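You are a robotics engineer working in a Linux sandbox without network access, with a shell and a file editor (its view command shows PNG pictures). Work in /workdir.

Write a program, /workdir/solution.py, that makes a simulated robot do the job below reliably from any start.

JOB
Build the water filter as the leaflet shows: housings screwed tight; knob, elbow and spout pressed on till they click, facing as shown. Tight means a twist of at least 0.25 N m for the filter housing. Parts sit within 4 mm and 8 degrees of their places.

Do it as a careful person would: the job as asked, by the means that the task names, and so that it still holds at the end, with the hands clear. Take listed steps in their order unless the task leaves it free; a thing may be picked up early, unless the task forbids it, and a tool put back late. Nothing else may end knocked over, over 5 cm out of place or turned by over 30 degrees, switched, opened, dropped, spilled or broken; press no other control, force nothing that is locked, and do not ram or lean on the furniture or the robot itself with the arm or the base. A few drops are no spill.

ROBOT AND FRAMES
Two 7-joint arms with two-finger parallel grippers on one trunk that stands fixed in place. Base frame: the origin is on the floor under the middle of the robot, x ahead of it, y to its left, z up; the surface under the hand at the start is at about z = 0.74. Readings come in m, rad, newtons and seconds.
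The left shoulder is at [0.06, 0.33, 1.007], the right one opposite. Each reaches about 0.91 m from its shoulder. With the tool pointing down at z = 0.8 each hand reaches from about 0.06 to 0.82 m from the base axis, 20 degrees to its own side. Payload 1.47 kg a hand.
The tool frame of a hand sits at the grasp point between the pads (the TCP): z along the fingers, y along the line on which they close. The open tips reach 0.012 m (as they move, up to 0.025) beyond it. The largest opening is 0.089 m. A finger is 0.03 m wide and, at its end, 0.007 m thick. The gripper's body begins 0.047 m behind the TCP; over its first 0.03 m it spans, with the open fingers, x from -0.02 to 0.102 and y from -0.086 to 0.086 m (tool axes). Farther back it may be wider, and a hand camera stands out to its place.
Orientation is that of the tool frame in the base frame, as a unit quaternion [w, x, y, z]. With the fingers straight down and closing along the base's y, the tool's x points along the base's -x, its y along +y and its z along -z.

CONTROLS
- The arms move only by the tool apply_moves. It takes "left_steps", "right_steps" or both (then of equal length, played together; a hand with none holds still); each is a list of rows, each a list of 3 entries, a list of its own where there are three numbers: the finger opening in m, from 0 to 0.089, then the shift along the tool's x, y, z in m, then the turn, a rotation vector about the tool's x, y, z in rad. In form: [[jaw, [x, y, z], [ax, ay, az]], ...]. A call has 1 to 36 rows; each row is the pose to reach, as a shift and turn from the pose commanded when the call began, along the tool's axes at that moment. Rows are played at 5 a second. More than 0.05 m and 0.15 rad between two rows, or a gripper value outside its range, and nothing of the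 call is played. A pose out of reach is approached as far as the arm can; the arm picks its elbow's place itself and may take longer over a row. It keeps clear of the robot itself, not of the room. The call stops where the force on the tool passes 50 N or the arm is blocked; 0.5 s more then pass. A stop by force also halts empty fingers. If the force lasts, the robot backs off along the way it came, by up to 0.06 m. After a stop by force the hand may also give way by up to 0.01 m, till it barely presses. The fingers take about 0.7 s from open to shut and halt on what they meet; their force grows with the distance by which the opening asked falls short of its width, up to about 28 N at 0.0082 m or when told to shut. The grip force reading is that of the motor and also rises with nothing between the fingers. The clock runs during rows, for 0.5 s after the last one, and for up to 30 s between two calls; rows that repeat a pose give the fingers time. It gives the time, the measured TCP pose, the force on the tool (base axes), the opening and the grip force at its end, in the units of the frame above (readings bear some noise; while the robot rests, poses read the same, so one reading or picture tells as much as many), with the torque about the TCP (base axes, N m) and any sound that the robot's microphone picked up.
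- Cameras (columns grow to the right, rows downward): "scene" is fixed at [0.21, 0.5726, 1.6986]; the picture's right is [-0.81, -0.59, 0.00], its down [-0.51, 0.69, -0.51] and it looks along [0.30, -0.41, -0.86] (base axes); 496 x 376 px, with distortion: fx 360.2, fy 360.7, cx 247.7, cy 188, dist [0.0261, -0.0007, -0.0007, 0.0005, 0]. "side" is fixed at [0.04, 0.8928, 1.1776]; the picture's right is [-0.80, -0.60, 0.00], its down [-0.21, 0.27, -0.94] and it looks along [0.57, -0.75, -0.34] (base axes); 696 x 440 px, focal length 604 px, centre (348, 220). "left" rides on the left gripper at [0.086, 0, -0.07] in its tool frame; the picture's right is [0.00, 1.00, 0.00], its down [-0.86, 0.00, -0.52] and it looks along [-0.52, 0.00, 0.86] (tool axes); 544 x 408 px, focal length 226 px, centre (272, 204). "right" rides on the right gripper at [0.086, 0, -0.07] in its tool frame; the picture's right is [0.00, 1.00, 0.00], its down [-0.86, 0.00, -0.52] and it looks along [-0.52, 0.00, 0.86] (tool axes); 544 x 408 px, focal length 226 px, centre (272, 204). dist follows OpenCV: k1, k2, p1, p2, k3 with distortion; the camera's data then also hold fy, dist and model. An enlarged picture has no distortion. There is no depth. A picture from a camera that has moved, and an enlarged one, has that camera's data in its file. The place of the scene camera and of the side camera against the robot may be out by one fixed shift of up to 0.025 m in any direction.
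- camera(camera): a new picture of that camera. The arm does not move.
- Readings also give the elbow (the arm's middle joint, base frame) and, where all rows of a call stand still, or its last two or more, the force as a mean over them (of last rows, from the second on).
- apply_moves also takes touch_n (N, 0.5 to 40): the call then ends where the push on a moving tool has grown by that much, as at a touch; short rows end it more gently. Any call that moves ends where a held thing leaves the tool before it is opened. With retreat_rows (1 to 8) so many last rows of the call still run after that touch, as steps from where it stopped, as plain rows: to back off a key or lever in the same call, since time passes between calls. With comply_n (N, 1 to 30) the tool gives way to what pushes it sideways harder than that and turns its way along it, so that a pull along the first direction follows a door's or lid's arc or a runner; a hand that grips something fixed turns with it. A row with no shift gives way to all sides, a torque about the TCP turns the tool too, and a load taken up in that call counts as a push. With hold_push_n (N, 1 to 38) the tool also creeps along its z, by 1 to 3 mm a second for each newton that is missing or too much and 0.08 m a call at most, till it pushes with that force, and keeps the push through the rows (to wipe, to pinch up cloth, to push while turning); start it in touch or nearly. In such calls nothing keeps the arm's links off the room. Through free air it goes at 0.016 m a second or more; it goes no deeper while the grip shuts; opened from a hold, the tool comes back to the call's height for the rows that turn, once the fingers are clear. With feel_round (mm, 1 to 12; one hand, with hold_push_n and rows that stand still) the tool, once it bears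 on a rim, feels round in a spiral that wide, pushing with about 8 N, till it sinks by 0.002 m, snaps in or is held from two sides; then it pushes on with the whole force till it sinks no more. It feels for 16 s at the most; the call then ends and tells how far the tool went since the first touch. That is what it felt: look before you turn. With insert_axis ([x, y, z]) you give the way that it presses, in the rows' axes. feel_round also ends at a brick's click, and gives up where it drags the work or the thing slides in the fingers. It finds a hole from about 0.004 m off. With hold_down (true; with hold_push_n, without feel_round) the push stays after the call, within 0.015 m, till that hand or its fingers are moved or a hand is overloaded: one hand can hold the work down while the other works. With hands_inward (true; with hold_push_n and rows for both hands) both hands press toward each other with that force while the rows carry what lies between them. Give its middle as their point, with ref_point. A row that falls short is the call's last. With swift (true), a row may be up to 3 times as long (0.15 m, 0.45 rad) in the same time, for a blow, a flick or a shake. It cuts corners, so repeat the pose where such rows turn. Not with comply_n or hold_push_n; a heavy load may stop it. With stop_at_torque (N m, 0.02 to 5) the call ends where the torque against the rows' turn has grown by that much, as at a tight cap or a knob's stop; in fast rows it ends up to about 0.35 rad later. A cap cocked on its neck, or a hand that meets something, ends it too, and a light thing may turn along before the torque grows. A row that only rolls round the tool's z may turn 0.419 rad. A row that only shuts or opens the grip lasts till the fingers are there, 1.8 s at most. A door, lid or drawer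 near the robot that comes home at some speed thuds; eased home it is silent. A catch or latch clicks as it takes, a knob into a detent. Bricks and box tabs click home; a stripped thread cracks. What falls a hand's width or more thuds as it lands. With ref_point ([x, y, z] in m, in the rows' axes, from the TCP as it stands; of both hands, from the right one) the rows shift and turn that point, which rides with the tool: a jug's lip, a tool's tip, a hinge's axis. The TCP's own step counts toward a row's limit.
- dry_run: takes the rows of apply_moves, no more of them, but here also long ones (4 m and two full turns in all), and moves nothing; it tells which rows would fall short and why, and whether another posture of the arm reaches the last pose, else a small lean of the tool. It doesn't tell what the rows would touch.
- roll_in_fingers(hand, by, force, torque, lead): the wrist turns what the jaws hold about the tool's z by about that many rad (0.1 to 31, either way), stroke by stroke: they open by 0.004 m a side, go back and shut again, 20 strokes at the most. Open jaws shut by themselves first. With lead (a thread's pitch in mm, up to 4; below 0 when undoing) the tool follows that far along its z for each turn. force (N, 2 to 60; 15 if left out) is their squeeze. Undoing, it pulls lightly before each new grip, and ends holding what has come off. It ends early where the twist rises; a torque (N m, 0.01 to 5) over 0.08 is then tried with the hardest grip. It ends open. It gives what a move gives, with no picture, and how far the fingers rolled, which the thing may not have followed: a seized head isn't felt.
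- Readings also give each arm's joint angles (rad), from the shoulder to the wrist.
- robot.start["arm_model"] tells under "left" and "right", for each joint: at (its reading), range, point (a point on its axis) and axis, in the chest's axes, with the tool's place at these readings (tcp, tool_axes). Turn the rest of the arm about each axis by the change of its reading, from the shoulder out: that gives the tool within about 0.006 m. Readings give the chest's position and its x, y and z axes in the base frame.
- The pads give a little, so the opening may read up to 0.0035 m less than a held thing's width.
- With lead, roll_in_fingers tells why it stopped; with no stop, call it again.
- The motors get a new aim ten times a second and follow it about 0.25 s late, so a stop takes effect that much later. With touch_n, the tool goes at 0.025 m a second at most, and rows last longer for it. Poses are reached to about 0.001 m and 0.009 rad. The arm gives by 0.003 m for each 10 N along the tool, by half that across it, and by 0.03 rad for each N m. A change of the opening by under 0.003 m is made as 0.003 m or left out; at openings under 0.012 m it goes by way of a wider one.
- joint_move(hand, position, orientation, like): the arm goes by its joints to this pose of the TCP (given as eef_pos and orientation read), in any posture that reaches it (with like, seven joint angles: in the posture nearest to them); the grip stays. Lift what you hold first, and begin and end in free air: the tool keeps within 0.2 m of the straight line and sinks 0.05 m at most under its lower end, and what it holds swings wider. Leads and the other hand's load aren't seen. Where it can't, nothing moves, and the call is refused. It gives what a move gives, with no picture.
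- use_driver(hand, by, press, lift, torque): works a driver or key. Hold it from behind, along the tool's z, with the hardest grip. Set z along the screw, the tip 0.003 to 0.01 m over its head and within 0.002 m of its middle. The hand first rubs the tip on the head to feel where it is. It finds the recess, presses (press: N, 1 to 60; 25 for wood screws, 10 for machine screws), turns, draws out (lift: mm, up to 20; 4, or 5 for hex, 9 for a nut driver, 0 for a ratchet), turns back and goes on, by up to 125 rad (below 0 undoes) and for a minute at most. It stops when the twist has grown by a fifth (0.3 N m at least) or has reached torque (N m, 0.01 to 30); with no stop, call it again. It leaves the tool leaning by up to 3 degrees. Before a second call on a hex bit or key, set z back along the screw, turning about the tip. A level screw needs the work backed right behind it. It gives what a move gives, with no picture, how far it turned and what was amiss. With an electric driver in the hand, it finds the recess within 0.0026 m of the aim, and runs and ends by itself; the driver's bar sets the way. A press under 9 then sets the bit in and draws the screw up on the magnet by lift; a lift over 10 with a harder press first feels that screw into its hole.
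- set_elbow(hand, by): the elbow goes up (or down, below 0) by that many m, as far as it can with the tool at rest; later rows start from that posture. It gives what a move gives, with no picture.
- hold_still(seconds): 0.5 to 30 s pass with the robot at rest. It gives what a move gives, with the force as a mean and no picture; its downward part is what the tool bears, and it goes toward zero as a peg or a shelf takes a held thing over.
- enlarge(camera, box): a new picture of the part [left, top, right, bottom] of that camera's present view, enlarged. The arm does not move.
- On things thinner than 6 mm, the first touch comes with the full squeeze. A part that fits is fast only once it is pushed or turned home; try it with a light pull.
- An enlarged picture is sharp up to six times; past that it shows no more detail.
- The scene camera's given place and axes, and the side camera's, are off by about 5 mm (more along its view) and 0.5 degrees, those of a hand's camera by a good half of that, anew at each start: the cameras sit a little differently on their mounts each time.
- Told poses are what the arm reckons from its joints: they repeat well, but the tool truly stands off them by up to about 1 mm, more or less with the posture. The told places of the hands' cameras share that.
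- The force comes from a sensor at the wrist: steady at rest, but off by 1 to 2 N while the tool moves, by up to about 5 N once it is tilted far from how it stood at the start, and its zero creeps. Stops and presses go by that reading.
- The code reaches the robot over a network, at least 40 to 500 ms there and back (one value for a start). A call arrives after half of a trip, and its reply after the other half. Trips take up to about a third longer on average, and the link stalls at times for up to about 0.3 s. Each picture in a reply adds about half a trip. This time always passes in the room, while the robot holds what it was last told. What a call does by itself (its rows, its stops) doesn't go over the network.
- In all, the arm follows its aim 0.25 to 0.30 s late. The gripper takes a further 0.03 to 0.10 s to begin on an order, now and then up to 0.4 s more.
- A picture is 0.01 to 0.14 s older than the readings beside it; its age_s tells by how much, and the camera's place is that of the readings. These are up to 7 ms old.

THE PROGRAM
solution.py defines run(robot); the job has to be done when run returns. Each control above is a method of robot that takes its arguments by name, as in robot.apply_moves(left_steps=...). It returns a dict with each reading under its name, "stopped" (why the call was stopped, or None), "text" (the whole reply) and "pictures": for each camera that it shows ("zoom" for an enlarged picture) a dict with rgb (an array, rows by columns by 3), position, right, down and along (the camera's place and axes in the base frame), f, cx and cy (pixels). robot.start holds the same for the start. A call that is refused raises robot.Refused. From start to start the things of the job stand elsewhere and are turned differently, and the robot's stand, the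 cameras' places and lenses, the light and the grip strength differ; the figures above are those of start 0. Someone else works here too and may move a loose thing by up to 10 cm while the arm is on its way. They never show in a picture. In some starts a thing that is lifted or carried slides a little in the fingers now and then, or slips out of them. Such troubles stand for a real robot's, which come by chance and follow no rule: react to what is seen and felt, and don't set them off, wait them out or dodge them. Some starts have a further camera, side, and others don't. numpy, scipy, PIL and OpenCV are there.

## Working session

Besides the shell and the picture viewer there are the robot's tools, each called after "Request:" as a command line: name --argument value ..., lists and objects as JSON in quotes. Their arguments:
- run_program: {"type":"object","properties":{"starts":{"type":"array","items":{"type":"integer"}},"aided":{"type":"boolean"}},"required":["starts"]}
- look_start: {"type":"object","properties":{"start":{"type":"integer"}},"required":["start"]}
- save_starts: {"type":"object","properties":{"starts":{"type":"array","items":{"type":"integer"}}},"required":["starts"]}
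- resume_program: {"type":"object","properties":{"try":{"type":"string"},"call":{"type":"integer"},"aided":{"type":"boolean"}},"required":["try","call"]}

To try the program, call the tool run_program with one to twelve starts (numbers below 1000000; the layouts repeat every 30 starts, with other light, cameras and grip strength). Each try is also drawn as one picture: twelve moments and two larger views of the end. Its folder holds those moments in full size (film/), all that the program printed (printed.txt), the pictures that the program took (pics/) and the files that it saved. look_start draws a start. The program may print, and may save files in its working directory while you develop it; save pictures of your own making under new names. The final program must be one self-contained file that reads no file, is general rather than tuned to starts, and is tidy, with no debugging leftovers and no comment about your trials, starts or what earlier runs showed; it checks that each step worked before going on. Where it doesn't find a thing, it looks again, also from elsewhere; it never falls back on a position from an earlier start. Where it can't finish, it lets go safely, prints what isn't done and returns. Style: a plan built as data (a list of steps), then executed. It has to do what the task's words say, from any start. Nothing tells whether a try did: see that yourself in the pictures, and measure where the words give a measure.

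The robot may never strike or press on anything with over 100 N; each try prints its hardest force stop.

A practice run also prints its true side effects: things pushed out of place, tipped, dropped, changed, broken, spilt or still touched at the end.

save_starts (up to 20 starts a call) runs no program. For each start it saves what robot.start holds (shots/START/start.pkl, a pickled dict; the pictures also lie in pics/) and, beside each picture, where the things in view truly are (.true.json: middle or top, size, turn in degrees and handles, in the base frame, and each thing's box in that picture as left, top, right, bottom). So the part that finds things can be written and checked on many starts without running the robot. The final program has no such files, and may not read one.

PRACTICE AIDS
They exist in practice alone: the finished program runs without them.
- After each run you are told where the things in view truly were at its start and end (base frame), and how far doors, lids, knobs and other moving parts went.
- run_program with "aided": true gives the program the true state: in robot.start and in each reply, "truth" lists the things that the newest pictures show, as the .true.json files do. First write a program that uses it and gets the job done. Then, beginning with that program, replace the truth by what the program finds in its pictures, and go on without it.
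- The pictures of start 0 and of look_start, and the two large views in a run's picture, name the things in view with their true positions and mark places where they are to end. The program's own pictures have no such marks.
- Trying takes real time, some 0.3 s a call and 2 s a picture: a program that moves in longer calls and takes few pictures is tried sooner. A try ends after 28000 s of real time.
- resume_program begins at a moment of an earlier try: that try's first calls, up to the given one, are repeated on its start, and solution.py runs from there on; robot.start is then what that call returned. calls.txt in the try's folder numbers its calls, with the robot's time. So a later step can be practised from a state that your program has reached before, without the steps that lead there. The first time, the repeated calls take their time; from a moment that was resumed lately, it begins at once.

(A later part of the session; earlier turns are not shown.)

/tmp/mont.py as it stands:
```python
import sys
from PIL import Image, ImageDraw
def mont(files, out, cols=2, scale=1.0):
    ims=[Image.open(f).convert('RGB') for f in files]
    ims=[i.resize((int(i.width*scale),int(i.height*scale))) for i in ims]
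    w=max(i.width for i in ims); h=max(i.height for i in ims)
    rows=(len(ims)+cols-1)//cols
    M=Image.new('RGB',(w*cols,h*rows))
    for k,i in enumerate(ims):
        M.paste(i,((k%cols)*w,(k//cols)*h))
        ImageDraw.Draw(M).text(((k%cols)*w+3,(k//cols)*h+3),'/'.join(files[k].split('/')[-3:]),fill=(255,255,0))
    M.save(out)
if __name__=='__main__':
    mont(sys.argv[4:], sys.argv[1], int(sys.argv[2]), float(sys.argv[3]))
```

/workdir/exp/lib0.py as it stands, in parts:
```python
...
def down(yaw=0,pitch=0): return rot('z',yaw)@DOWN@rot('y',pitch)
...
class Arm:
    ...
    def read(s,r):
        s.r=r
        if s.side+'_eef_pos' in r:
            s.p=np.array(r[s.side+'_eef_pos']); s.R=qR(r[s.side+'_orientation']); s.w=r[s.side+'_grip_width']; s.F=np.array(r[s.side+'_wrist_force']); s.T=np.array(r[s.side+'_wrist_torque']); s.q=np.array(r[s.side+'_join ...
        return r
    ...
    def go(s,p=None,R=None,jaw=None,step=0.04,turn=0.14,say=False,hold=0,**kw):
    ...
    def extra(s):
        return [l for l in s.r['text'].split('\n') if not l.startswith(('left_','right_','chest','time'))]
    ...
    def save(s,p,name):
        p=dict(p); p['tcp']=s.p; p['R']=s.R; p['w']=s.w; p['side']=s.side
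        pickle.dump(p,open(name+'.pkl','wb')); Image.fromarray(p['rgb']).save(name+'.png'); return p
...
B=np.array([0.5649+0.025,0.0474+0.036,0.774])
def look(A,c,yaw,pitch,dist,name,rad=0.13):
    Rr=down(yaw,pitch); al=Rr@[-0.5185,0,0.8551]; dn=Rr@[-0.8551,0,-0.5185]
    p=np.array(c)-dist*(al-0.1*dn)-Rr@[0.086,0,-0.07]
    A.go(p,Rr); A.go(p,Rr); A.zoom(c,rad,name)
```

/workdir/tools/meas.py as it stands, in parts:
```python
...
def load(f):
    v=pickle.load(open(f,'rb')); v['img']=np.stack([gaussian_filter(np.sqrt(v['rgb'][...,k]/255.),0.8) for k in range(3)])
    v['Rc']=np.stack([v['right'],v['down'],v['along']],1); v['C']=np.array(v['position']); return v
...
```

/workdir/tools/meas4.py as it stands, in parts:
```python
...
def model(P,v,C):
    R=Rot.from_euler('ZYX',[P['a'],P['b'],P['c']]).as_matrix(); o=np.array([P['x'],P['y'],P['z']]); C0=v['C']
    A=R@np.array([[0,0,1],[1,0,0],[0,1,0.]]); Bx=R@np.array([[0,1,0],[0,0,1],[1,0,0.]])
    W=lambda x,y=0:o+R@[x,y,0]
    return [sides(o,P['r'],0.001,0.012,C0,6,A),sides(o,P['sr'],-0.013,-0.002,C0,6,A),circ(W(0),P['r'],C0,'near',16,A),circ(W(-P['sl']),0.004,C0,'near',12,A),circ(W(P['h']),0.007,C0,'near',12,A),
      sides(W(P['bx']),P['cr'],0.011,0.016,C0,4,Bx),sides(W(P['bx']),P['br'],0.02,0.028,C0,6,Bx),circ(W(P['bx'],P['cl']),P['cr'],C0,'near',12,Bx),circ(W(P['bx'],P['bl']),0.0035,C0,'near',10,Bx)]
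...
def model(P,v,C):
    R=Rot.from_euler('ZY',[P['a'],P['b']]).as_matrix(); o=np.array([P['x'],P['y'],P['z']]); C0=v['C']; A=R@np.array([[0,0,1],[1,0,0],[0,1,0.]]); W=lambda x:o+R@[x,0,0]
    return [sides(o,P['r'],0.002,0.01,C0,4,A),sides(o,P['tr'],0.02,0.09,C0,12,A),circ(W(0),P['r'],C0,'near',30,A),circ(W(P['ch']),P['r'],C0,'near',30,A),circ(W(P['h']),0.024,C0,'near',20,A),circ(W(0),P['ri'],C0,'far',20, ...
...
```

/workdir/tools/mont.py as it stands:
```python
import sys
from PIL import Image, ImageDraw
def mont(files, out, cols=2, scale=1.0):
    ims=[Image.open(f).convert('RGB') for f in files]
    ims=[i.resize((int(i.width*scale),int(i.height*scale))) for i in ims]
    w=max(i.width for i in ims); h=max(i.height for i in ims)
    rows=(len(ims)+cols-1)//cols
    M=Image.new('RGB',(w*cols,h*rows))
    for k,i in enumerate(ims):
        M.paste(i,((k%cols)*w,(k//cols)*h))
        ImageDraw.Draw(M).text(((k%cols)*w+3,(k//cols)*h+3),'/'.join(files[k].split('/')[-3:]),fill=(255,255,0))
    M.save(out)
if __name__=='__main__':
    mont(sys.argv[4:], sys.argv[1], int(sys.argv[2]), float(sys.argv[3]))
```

View /tmp/m1.png

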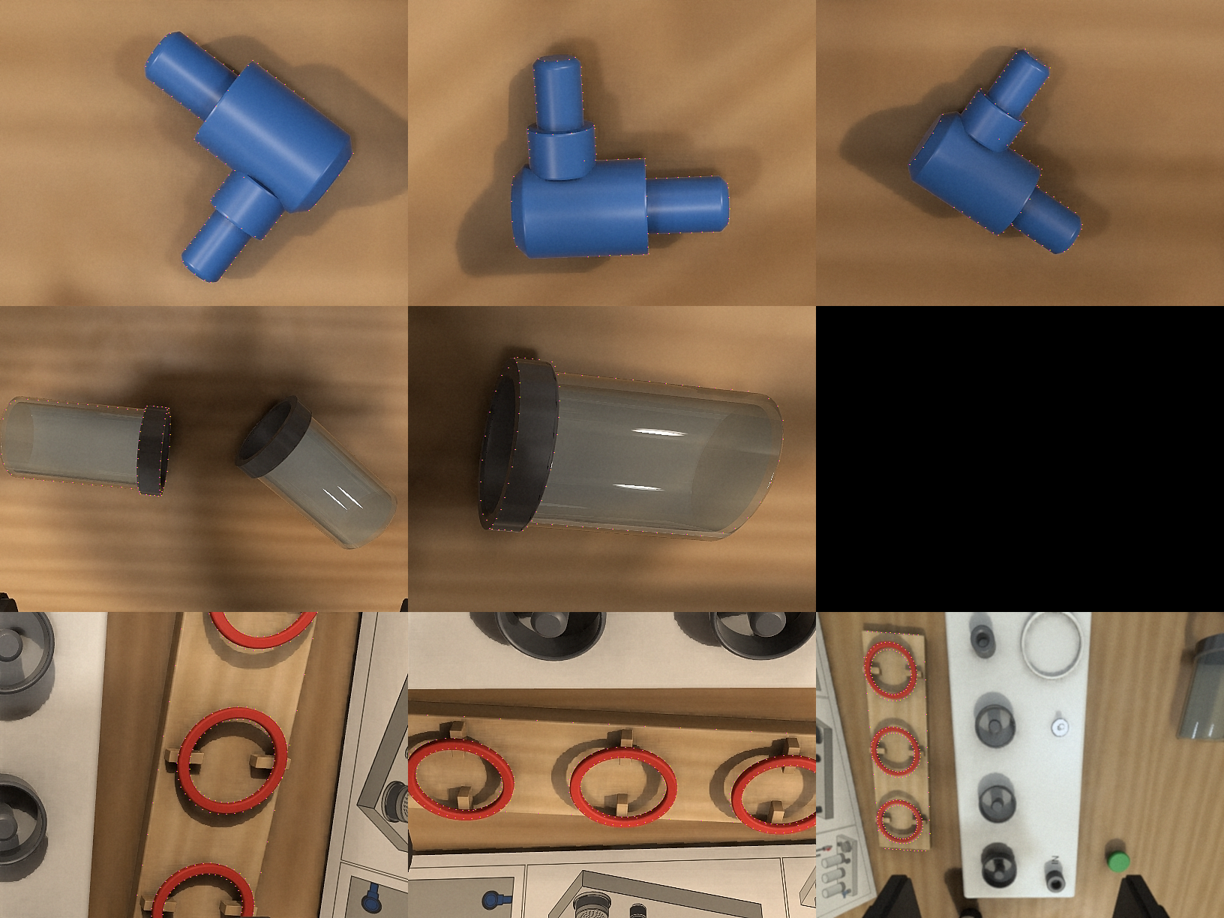

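```bash
cd /workdir
python3 - <<'EOF'
import pickle,glob,numpy as np
np.set_printoptions(precision=5,suppress=True)
for f in sorted(glob.glob('runs/008_start0/[RSE]*.pkl'))[:5]+sorted(glob.glob('runs/005_start0/L*.pkl')):
    v=pickle.load(open(f,'rb')); print(v['R'].T@(v['position']-v['tcp']), v['R'].T@v['along'], v['R'].T@v['right'], v['f'],v['cx'],v['cy'],v['rgb'].shape)
EOF
cat > src/00_head.py <<'EOF'
"""Build the water filter as its leaflet shows.

Every part has a simple solid model. The hand cameras find the parts by colour and
fit the models to the edges in the pictures; grips and paths are chosen against the
same models. PLAN, at the end, lists the steps; each is checked before the next.
"""
from collections import namedtuple
from itertools import product

import cv2
import numpy as np
from scipy.ndimage import maximum_filter
from scipy.spatial.transform import Rotation

MM = 0.001
DEG = np.pi / 180
X, Y, Z = np.eye(3)
TABLE = 0.74


class Trouble(Exception):
    """A step did not go as planned; it may be tried again."""


EOF
cat > src/10_geometry.py <<'EOF'
# ---------------------------------------------------------------- geometry

def unit(v):
    return v / np.maximum(np.linalg.norm(v, axis=-1, keepdims=True), 1e-12)


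def pose(position=(0, 0, 0), axes=np.eye(3)):
    T = np.eye(4)
    T[:3, :3], T[:3, 3] = axes, position
    return T


def shift(x=0.0, y=0.0, z=0.0):
    return pose((x, y, z))


def turn(axis, angle):
    return pose(axes=Rotation.from_rotvec(np.asarray(axis, float) * angle).as_matrix())


def nudge(six):
    return pose(six[:3], Rotation.from_rotvec(six[3:]).as_matrix())


def inverse(T):
    return pose(-T[:3, :3].T @ T[:3, 3], T[:3, :3].T)


def carry(T, points):
    return np.asarray(points) @ T[:3, :3].T + T[:3, 3]


def frame(position, z_axis, x_hint):
    z = unit(np.asarray(z_axis, float))
    y = unit(np.cross(z, x_hint))
    return pose(position, np.stack([np.cross(y, z), y, z], axis=1))


def rotation_vector(A, B):
    return Rotation.from_matrix(A[:3, :3].T @ B[:3, :3]).as_rotvec()


def distance(A, B):
    return float(np.linalg.norm(A[:3, 3] - B[:3, 3]))


def angle_between(a, b):
    return float(np.arccos(np.clip(unit(a) @ unit(b), -1, 1)))


def heading(v):
    return float(np.arctan2(v[1], v[0]))


def wrapped(angle):
    return (angle + np.pi) % (2 * np.pi) - np.pi


def around(angles):
    return np.stack([np.cos(angles), np.sin(angles), np.zeros_like(angles)], axis=-1)


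def slab(start, way, low, high):
    """Where lines run between two planes, as a span of their parameter."""
    way = np.where(np.abs(way) < 1e-12, 1e-12, way)
    a, b = (low - start) / way, (high - start) / way
    return np.minimum(a, b), np.maximum(a, b)


class Tube:
    """A cylinder with an optional bore, along the z of its own frame; sizes in mm."""

    def __init__(self, radius, low, high, bore=0, at=(0, 0, 0), axis=Z, colour=None,
                 bevel=0.3, edges="rims sides"):
        self.pose = frame(np.array(at) * MM, axis, Y if abs(axis[0]) > 0.7 else X)
        self.radius, self.bore, self.bevel = radius * MM, bore * MM, bevel * MM
        self.low, self.high = low * MM, high * MM
        self.colour, self.edges = colour, edges

    def surface(self, gap):
        heights = np.linspace(self.low, self.high, int((self.high - self.low) / gap) + 2)
        angles = np.linspace(0, 2 * np.pi, int(7 * self.radius / gap) + 4, endpoint=False)
        wall = (around(angles)[:, None] * self.radius + heights[:, None] * Z).reshape(-1, 3)
        return np.vstack([wall, around(angles[::3]) * self.bore + self.high * Z])

    def filling(self):
        """A few points well inside the material."""
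        radius = (self.radius + self.bore) / 2 if self.bore else 0.6 * self.radius
        heights = np.linspace(self.low, self.high, int((self.high - self.low) / 0.025) + 3)[1:-1]
        ring = around(np.arange(8) * np.pi / 4) * radius
        return (ring[:, None] + heights[:, None] * Z).reshape(-1, 3)

    def outline(self, eye, gap):
        """Points and tangents of the rims and of the two sides as seen from the eye."""
        points, tangents = [np.zeros((0, 3))], [np.zeros((0, 3))]
        if "rims" in self.edges:
            for radius in [self.radius - self.bevel] + [self.bore + self.bevel] * (self.bore > 0):
                angles = np.linspace(0, 2 * np.pi, int(6.3 * radius / gap) + 6, endpoint=False)
                for height in (self.low + self.bevel, self.high - self.bevel):
                    points.append(around(angles) * radius + height * Z)
                    tangents.append(around(angles + np.pi / 2))
        away = np.hypot(eye[0], eye[1])
        if "sides" in self.edges and away > 1.2 * self.radius:
            count = int((self.high - self.low) / gap) + 3
            heights = np.linspace(self.low, self.high, count)[1:-1, None] * Z
            for side in (-1, 1):
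                angle = heading(eye) + side * np.arccos(self.radius / away)
                points.append(around(np.array(angle)) * self.radius + heights)
                tangents.append(np.tile(Z, (len(heights), 1)))
        return np.vstack(points), np.vstack(tangents)

    def blocks(self, points, eye, grow):
        """Which lines of sight from the points to the eye pass through the material."""
        way = eye - points
        a = np.maximum((way[:, :2] ** 2).sum(1), 1e-12)
        b = (way[:, :2] * points[:, :2]).sum(1)

        def span(radius):
            square = b * b - a * ((points[:, :2] ** 2).sum(1) - radius ** 2)
            root = np.where(square > 0, np.sqrt(np.abs(square)), -np.inf)
            return (-b - root) / a, (-b + root) / a

        first, last = slab(points[:, 2], way[:, 2], self.low - grow, self.high + grow)
        enter, leave = span(self.radius + grow)
        first, last = np.maximum(np.maximum(first, enter), 0), np.minimum(np.minimum(last, leave), 1)
        if not self.bore:
            return first < last
        enter, leave = span(self.bore - grow)
        return (first < last) & ((first < enter) | (last > leave))

    def depth(self, points):
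        """Distance from the points to the cylinder, below zero inside."""
        side = np.hypot(points[:, 0], points[:, 1]) - self.radius
        end = np.maximum(self.low - points[:, 2], points[:, 2] - self.high)
        return np.hypot(np.maximum(side, 0), np.maximum(end, 0)) + np.minimum(np.maximum(side, end), 0)


class Block:
    """A box given by its spans along x, y and z, in mm."""

    def __init__(self, x, y, z, placed=np.eye(4), colour=None, edges=""):
        spans = np.sort(np.array([x, y, z], float), axis=1) * MM
        self.pose = placed @ pose(spans.mean(1))
        self.half = (spans[:, 1] - spans[:, 0]) / 2
        self.colour, self.edges = colour, edges

    def lattice(self, half, gap):
        axes = [np.linspace(-h, h, int(2 * h / gap) + 2) for h in half]
        return np.stack(np.meshgrid(*axes), axis=-1).reshape(-1, 3)

    def surface(self, gap):
        points = self.lattice(self.half, max(gap, self.half.max() / 12))
        return points[(np.abs(points) > self.half - 1e-9).any(1)]

    def filling(self):
        points = self.lattice(0.85 * self.half, self.half.max() / 4)
        return points[points[:, 2] > 0]

    def outline(self, eye, gap):
        """Points and tangents of the edges round the top face."""
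        points, tangents = [np.zeros((0, 3))], [np.zeros((0, 3))]
        for along, side in product((0, 1), (-1, 1)) if self.edges else ():
            count = int(min(2 * self.half[along] / gap, 20)) + 2
            line = np.tile(self.half * (side, side, 1), (count, 1))
            line[:, along] = np.linspace(-0.9, 0.9, count) * self.half[along]
            points.append(line)
            tangents.append(np.tile(np.eye(3)[along], (count, 1)))
        return np.vstack(points), np.vstack(tangents)

    def blocks(self, points, eye, grow):
        first, last = slab(points, eye - points, -self.half - grow, self.half + grow)
        return np.maximum(first.max(1), 0) < np.minimum(last.min(1), 1)

    def depth(self, points):
        out = np.abs(points) - self.half
        return np.linalg.norm(np.maximum(out, 0), axis=1) + np.minimum(out.max(1), 0)


def hidden(points, eye, placed_solids, grow):
    """Which points cannot be seen from the eye past (pose, solid) pairs."""
    result = np.zeros(len(points), bool)
    for T, solid in placed_solids:
        back = inverse(T @ solid.pose)
        result |= solid.blocks(carry(back, points), carry(back, eye), grow)
    return result


EOF
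cat > src/20_hand_model.py <<'EOF'
# ---------------------------------------------------------------- the hand's own shape

WIDEST = 0.089
PAD_HALF = 0.015
CAMERA_MOUNT = pose((0.086, 0, -0.07), np.array([[0, -0.8551, -0.5185], [1, 0, 0], [0, -0.5185, 0.8551]]))
WRIST_BACK, WRIST_ASIDE, UPPER_ARM, FOREARM = 0.247, 0.076, 0.2976, 0.351


def tip_reach(opening):
    """How far the fingertips stand beyond the TCP; they swing on links of 55 mm."""
    return np.sqrt(0.055 ** 2 - (opening / 2 - 0.009) ** 2) - 0.0305


def finger_solids(opening):
    half, tip = opening / 2 / MM, tip_reach(opening) / MM
    return [block for side in (-1, 1) for block in (
        Block((-15, 15), (side * half, side * (half + 7)), (tip - 38, tip)),
        Block((-10, 10), (side * half, side * (half + 14)), (tip - 40, tip - 9)),
        Block((-17, 17), (side * max(half - 12, 0), side * (half + 20)), (-50, tip - 37)),
        Block((-9, 9), (side * half, side * (half + 43)), (-85, tip - 52)))]


HAND_BODY = [Block((-22, 22), (-51, 51), (-80, -47)),
             Block((-36, 36), (-52, 52), (-170, -80)),
             Block((-52, -25), (-18, 18), (-120, -76)),
             Block((70, 108), (-20, 20), (-92, -54)),
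             Block((30, 90), (-8, 8), (-130, -80)),
             Tube(48, -300, -150)]


EOF
cat > tools/build.sh <<'EOF'
#!/bin/bash
# usage: build.sh [extra files...]  -> solution.py
cd /workdir; cat src/*.py "$@" > solution.py; python3 -m py_compile solution.py && rm -rf __pycache__
EOF
chmod +x tools/build.sh
cat > exp/e7.py <<'EOF'
def run(robot):
    L=Arm(robot,'left'); R=Arm(robot,'right')
    rings=[t['centre'] for t in robot.start['truth'] if t['name']=='sealing ring']; b=np.mean(rings,0)-[0.14,0,-0.01]
    def shot(A,name,box=[78,0,466,291]):
        A.save(robot.enlarge(camera=A.side,box=box)['pictures']['zoom'],A.side+'_'+name)
    def both(f,jaw=0.089):
        rows=[]
        for A,s in((L,1),(R,-1)):
            C,yaw,pitch=f(s); Rr=down(yaw,pitch); p=np.array(C)-Rr@[0.086,0,-0.07]
            d=A.R.T@(p-A.p); v=Rot.from_matrix(A.R.T@Rr).as_rotvec(); rows.append((d,v))
        n=int(np.ceil(max(max(np.linalg.norm(d)/0.045,np.linalg.norm(v)/0.145) for d,v in rows)))
        a,c=[[[jaw,(d*min(k,n)/n).tolist(),(v*min(k,n)/n).tolist()] for k in range(1,n+2)] for d,v in rows]
        r=robot.apply_moves(left_steps=a,right_steps=c); L.read(r); R.read(r)
        if L.extra(): print(L.extra())
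    both(lambda s:([0.36,0.3*s,1.14],0,5)); 
    for A in(L,R): shot(A,'a'); shot(A,'f',[150,215,394,398])
    both(lambda s:([0.55,0.17*s,1.18],100*s,10)); 
    for A in(L,R): shot(A,'b')
    both(lambda s:([0.68,0.36*s,1.16],180*s,25))
    for A in(L,R): shot(A,'c')
    both(lambda s:([0.45,0.36*s,1.16],180*s,5))
    for A in(L,R): shot(A,'d')
    for A,s in((L,1),(R,-1)):
        look(A,b,170*s,25,0.29,A.side+'_k0',0.16); look(A,b,70*s,5,0.29,A.side+'_k1',0.16); A.go([0.4,0.42*s,1.08])
    pickle.dump(robot.start['truth'],open('truth.pkl','wb'))
EOF
cat exp/lib0.py exp/e7.py > solution.py
```

```text
[ 0.08623  0.00007 -0.06948] [-0.51654 -0.00095  0.85624] [-0.00067  1.       0.00063] 1358.5 278.0 336.0 (408, 544, 3)
[ 0.08611  0.0005  -0.06968] [-0.51851 -0.00185  0.85506] [-0.00217  0.99997  0.00083] 1353.5 275.0 341.5 (408, 544, 3)
[ 0.08618  0.00014 -0.06966] [-0.51646  0.00114  0.85625] [ 0.00032  0.99993 -0.00111] 470.1 274.1 251.8 (408, 544, 3)
[ 0.08642  0.00041 -0.0694 ] [-0.51592 -0.0013   0.85654] [-0.00124  1.       0.00093] 392.3 270.3 244.7 (408, 544, 3)
[ 0.08647  0.00016 -0.06973] [-0.51761 -0.00043  0.85562] [-0.00021  1.00004  0.00041] 359.4 275.2 241.3 (408, 544, 3)
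[ 0.08598  0.00059 -0.06978] [-0.51369  0.00122  0.85801] [-0.00158  1.00003 -0.00235] 468.9 269.9 323.1 (408, 544, 3)
[ 0.08632  0.00092 -0.06944] [-0.51789 -0.00247  0.85544] [-0.00342  1.       0.00088] 393.5 272.9 299.6 (408, 544, 3)
[ 0.08662 -0.00008 -0.06961] [-0.5173  -0.00165  0.85581] [-0.00128  1.00001  0.00114] 359.1 274.4 293.6 (408, 544, 3)
[ 0.08648 -0.00039 -0.06956] [-0.51872 -0.00095  0.85493] [-0.00219  1.      -0.0003 ] 391.4 272.0 302.5 (408, 544, 3)
```

Request:
run_program --starts '[1,3,4,9]' --aided true

```text
start 1: the program ran to its end; ended at 43 s after 28 calls; force stops 0; side effects: none; picture: runs/010_start1/film.png
truly, at the start (base frame, m): sealing ring middle [0.743, 0.065, 0.762], turned -91.0 degrees; white cartridge middle [0.347, 0.234, 0.777], turned -57.0 degrees; end plug middle [0.693, 0.209, 0.749], turned -163.0 degrees; sealing ring middle [0.742, -0.02, 0.762], turned -91.0 degrees; black cartridge middle [0.752, 0.295, 0.777], turned -139.0 degrees; end plug middle [0.633, 0.396, 0.749], turned -72.0 degrees; sealing ring middle [0.742, -0.105, 0.762], turned -91.0 degrees; blue cartridge middle [0.453, 0.379, 0.777], turned 69.0 degrees; end plug middle [0.608, 0.204, 0.749], turned 66.0 degrees; drip cup middle [0.534, 0.303, 0.75], turned -17.0 degrees; drip grate middle [0.526, 0.2, 0.747], turned -97.0 degrees; filter housing middle [0.551, -0.514, 0.767], turned 179.0 degrees; filter housing middle [0.304, -0.363, 0.767], turned -90.0 degrees; filter housing middle [0.418, -0.343, 0.767], turned -81.0 degrees; tap knob middle [0.712, -0.227, 0.749], turned 21.0 degrees; inlet elbow middle [0.426, -0.076, 0.748], turned -66.0 degrees
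truly, at the end (base frame, m): sealing ring middle [0.743, 0.065, 0.762], turned -91.0 degrees; white cartridge middle [0.347, 0.234, 0.777], turned -57.0 degrees; end plug middle [0.693, 0.209, 0.749], turned -163.0 degrees; sealing ring middle [0.742, -0.02, 0.762], turned -91.0 degrees; black cartridge middle [0.752, 0.295, 0.777], turned -139.0 degrees; end plug middle [0.633, 0.396, 0.749], turned -72.0 degrees; sealing ring middle [0.742, -0.105, 0.762], turned -91.0 degrees; blue cartridge middle [0.453, 0.379, 0.777], turned 69.0 degrees; end plug middle [0.608, 0.204, 0.749], turned 66.0 degrees; drip cup middle [0.534, 0.303, 0.75], turned -17.0 degrees; drip grate middle [0.526, 0.2, 0.747], turned -97.0 degrees; filter housing middle [0.551, -0.514, 0.767], turned 179.0 degrees; filter housing middle [0.304, -0.363, 0.767], turned -90.0 degrees; filter housing middle [0.418, -0.343, 0.767], turned -81.0 degrees; tap knob middle [0.712, -0.227, 0.749], turned 21.0 degrees; inlet elbow middle [0.426, -0.076, 0.748], turned -66.0 degrees

start 3: the program ran to its end; ended at 51 s after 28 calls; force stops 0; side effects: none; picture: runs/010_start3/film.png
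truly, at the start (base frame, m): sealing ring middle [0.709, 0.132, 0.762], turned -88.0 degrees; white cartridge middle [0.538, 0.283, 0.777], turned 51.0 degrees; end plug middle [0.59, 0.4, 0.749], turned 114.0 degrees; sealing ring middle [0.712, 0.047, 0.762], turned -88.0 degrees; black cartridge middle [0.839, 0.448, 0.777], turned 147.0 degrees; end plug middle [0.477, 0.38, 0.749], turned -17.0 degrees; sealing ring middle [0.714, -0.038, 0.762], turned -88.0 degrees; blue cartridge middle [0.426, 0.031, 0.777], turned 86.0 degrees; end plug middle [0.548, 0.495, 0.749], turned -10.0 degrees; drip cup middle [0.699, 0.261, 0.75], turned 117.0 degrees; drip grate middle [0.703, 0.43, 0.747], turned -165.0 degrees; filter housing middle [0.463, -0.312, 0.767], turned 2.0 degrees; filter housing middle [0.461, -0.22, 0.767], turned -14.0 degrees; filter housing middle [0.624, -0.438, 0.767], turned 58.0 degrees; tap knob middle [0.335, -0.007, 0.749], turned 137.0 degrees; inlet elbow middle [0.692, -0.421, 0.748], turned 47.0 degrees
truly, at the end (base frame, m): sealing ring middle [0.709, 0.132, 0.762], turned -88.0 degrees; white cartridge middle [0.538, 0.283, 0.777], turned 51.0 degrees; end plug middle [0.59, 0.4, 0.749], turned 114.0 degrees; sealing ring middle [0.712, 0.047, 0.762], turned -88.0 degrees; black cartridge middle [0.839, 0.448, 0.777], turned 147.0 degrees; end plug middle [0.477, 0.38, 0.749], turned -17.0 degrees; sealing ring middle [0.714, -0.038, 0.762], turned -88.0 degrees; blue cartridge middle [0.426, 0.031, 0.777], turned 86.0 degrees; end plug middle [0.548, 0.495, 0.749], turned -10.0 degrees; drip cup middle [0.699, 0.261, 0.75], turned 117.0 degrees; drip grate middle [0.703, 0.43, 0.747], turned -165.0 degrees; filter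 housing middle [0.463, -0.312, 0.767], turned 2.0 degrees; filter housing middle [0.461, -0.22, 0.767], turned -14.0 degrees; filter housing middle [0.624, -0.438, 0.767], turned 58.0 degrees; tap knob middle [0.335, -0.007, 0.749], turned 137.0 degrees; inlet elbow middle [0.692, -0.421, 0.748], turned 47.0 degrees

start 4: the program ran to its end; ended at 45 s after 28 calls; force stops 0; side effects: none; picture: runs/010_start4/film.png
truly, at the start (base frame, m): sealing ring middle [0.7, 0.034, 0.762], turned -90.0 degrees; white cartridge middle [0.773, 0.45, 0.777], turned -1.0 degrees; end plug middle [0.686, 0.26, 0.749], turned -145.0 degrees; sealing ring middle [0.7, -0.051, 0.762], turned -90.0 degrees; black cartridge middle [0.398, 0.341, 0.777], turned -147.0 degrees; end plug middle [0.644, 0.474, 0.749], turned 92.0 degrees; sealing ring middle [0.701, -0.136, 0.762], turned -90.0 degrees; blue cartridge middle [0.429, 0.071, 0.777], turned -6.0 degrees; end plug middle [0.745, 0.127, 0.749], turned 38.0 degrees; drip cup middle [0.623, 0.329, 0.75], turned -10.0 degrees; drip grate middle [0.345, 0.09, 0.747], turned 135.0 degrees; filter housing middle [0.388, -0.232, 0.767], turned -114.0 degrees; filter housing middle [0.39, -0.061, 0.767], turned -67.0 degrees; filter housing middle [0.367, -0.401, 0.767], turned 142.0 degrees; tap knob middle [0.735, -0.217, 0.749], turned -75.0 degrees; inlet elbow middle [0.592, -0.285, 0.76], turned -168.0 degrees
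truly, at the end (base frame, m): sealing ring middle [0.7, 0.034, 0.762], turned -90.0 degrees; white cartridge middle [0.773, 0.45, 0.777], turned -1.0 degrees; end plug middle [0.686, 0.26, 0.749], turned -145.0 degrees; sealing ring middle [0.7, -0.051, 0.762], turned -90.0 degrees; black cartridge middle [0.398, 0.341, 0.777], turned -147.0 degrees; end plug middle [0.644, 0.474, 0.749], turned 92.0 degrees; sealing ring middle [0.701, -0.136, 0.762], turned -90.0 degrees; blue cartridge middle [0.429, 0.071, 0.777], turned -6.0 degrees; end plug middle [0.745, 0.127, 0.749], turned 38.0 degrees; drip cup middle [0.623, 0.329, 0.75], turned -10.0 degrees; drip grate middle [0.345, 0.09, 0.747], turned 135.0 degrees; filter housing middle [0.388, -0.232, 0.767], turned -114.0 degrees; filter housing middle [0.39, -0.061, 0.767], turned -67.0 degrees; filter housing middle [0.367, -0.401, 0.767], turned 142.0 degrees; tap knob middle [0.735, -0.217, 0.749], turned -75.0 degrees; inlet elbow middle [0.592, -0.285, 0.76], turned -168.0 degrees

start 9: the program ran to its end; ended at 46 s after 28 calls; force stops 0; side effects: none; picture: runs/010_start9/film.png
truly, at the start (base frame, m): sealing ring middle [0.722, 0.273, 0.762], turned -90.0 degrees; white cartridge middle [0.736, 0.498, 0.777], turned 92.0 degrees; end plug middle [0.433, 0.469, 0.749], turned 167.0 degrees; sealing ring middle [0.722, 0.188, 0.762], turned -90.0 degrees; black cartridge middle [0.502, 0.568, 0.777], turned -149.0 degrees; end plug middle [0.517, 0.411, 0.749], turned 72.0 degrees; sealing ring middle [0.722, 0.103, 0.762], turned -90.0 degrees; blue cartridge middle [0.841, 0.48, 0.777], turned 100.0 degrees; end plug middle [0.589, 0.394, 0.749], turned -106.0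 degrees; drip cup middle [0.658, 0.47, 0.75], turned -132.0 degrees; drip grate middle [0.626, 0.553, 0.747], turned 89.0 degrees; filter housing middle [0.498, -0.121, 0.767], turned 174.0 degrees; filter housing middle [0.514, -0.294, 0.767], turned 30.0 degrees; filter housing middle [0.804, -0.165, 0.767], turned -110.0 degrees; tap knob middle [0.691, -0.31, 0.749], turned -75.0 degrees; inlet elbow middle [0.53, -0.19, 0.748], turned -86.0 degrees
truly, at the end (base frame, m): sealing ring middle [0.722, 0.273, 0.762], turned -90.0 degrees; white cartridge middle [0.736, 0.498, 0.777], turned 92.0 degrees; end plug middle [0.433, 0.469, 0.749], turned 167.0 degrees; sealing ring middle [0.722, 0.188, 0.762], turned -90.0 degrees; black cartridge middle [0.502, 0.568, 0.777], turned -149.0 degrees; end plug middle [0.517, 0.411, 0.749], turned 72.0 degrees; sealing ring middle [0.722, 0.103, 0.762], turned -90.0 degrees; blue cartridge middle [0.841, 0.48, 0.777], turned 100.0 degrees; end plug middle [0.589, 0.394, 0.749], turned -106.0 degrees; drip cup middle [0.658, 0.47, 0.75], turned -132.0 degrees; drip grate middle [0.626, 0.553, 0.747], turned 89.0 degrees; filter housing middle [0.498, -0.121, 0.767], turned 174.0 degrees; filter housing middle [0.514, -0.294, 0.767], turned 30.0 degrees; filter housing middle [0.804, -0.165, 0.767], turned -110.0 degrees; tap knob middle [0.691, -0.31, 0.749], turned -75.0 degrees; inlet elbow middle [0.53, -0.19, 0.748], turned -86.0 degrees
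```

```bash
cd /workdir; ls runs; cd $(ls -d runs/* | tail -1); python3 ../../tools/mont.py /tmp/m1.png 4 0.7 left_[abcd].png right_[abcd].png left_f.png left_k[01].png right_k1.png
```

```text
001_start0
004_start0
005_start0
006_start0
007_start0
008_start0
009_start0
010_start1
010_start3
010_start4
010_start9
```

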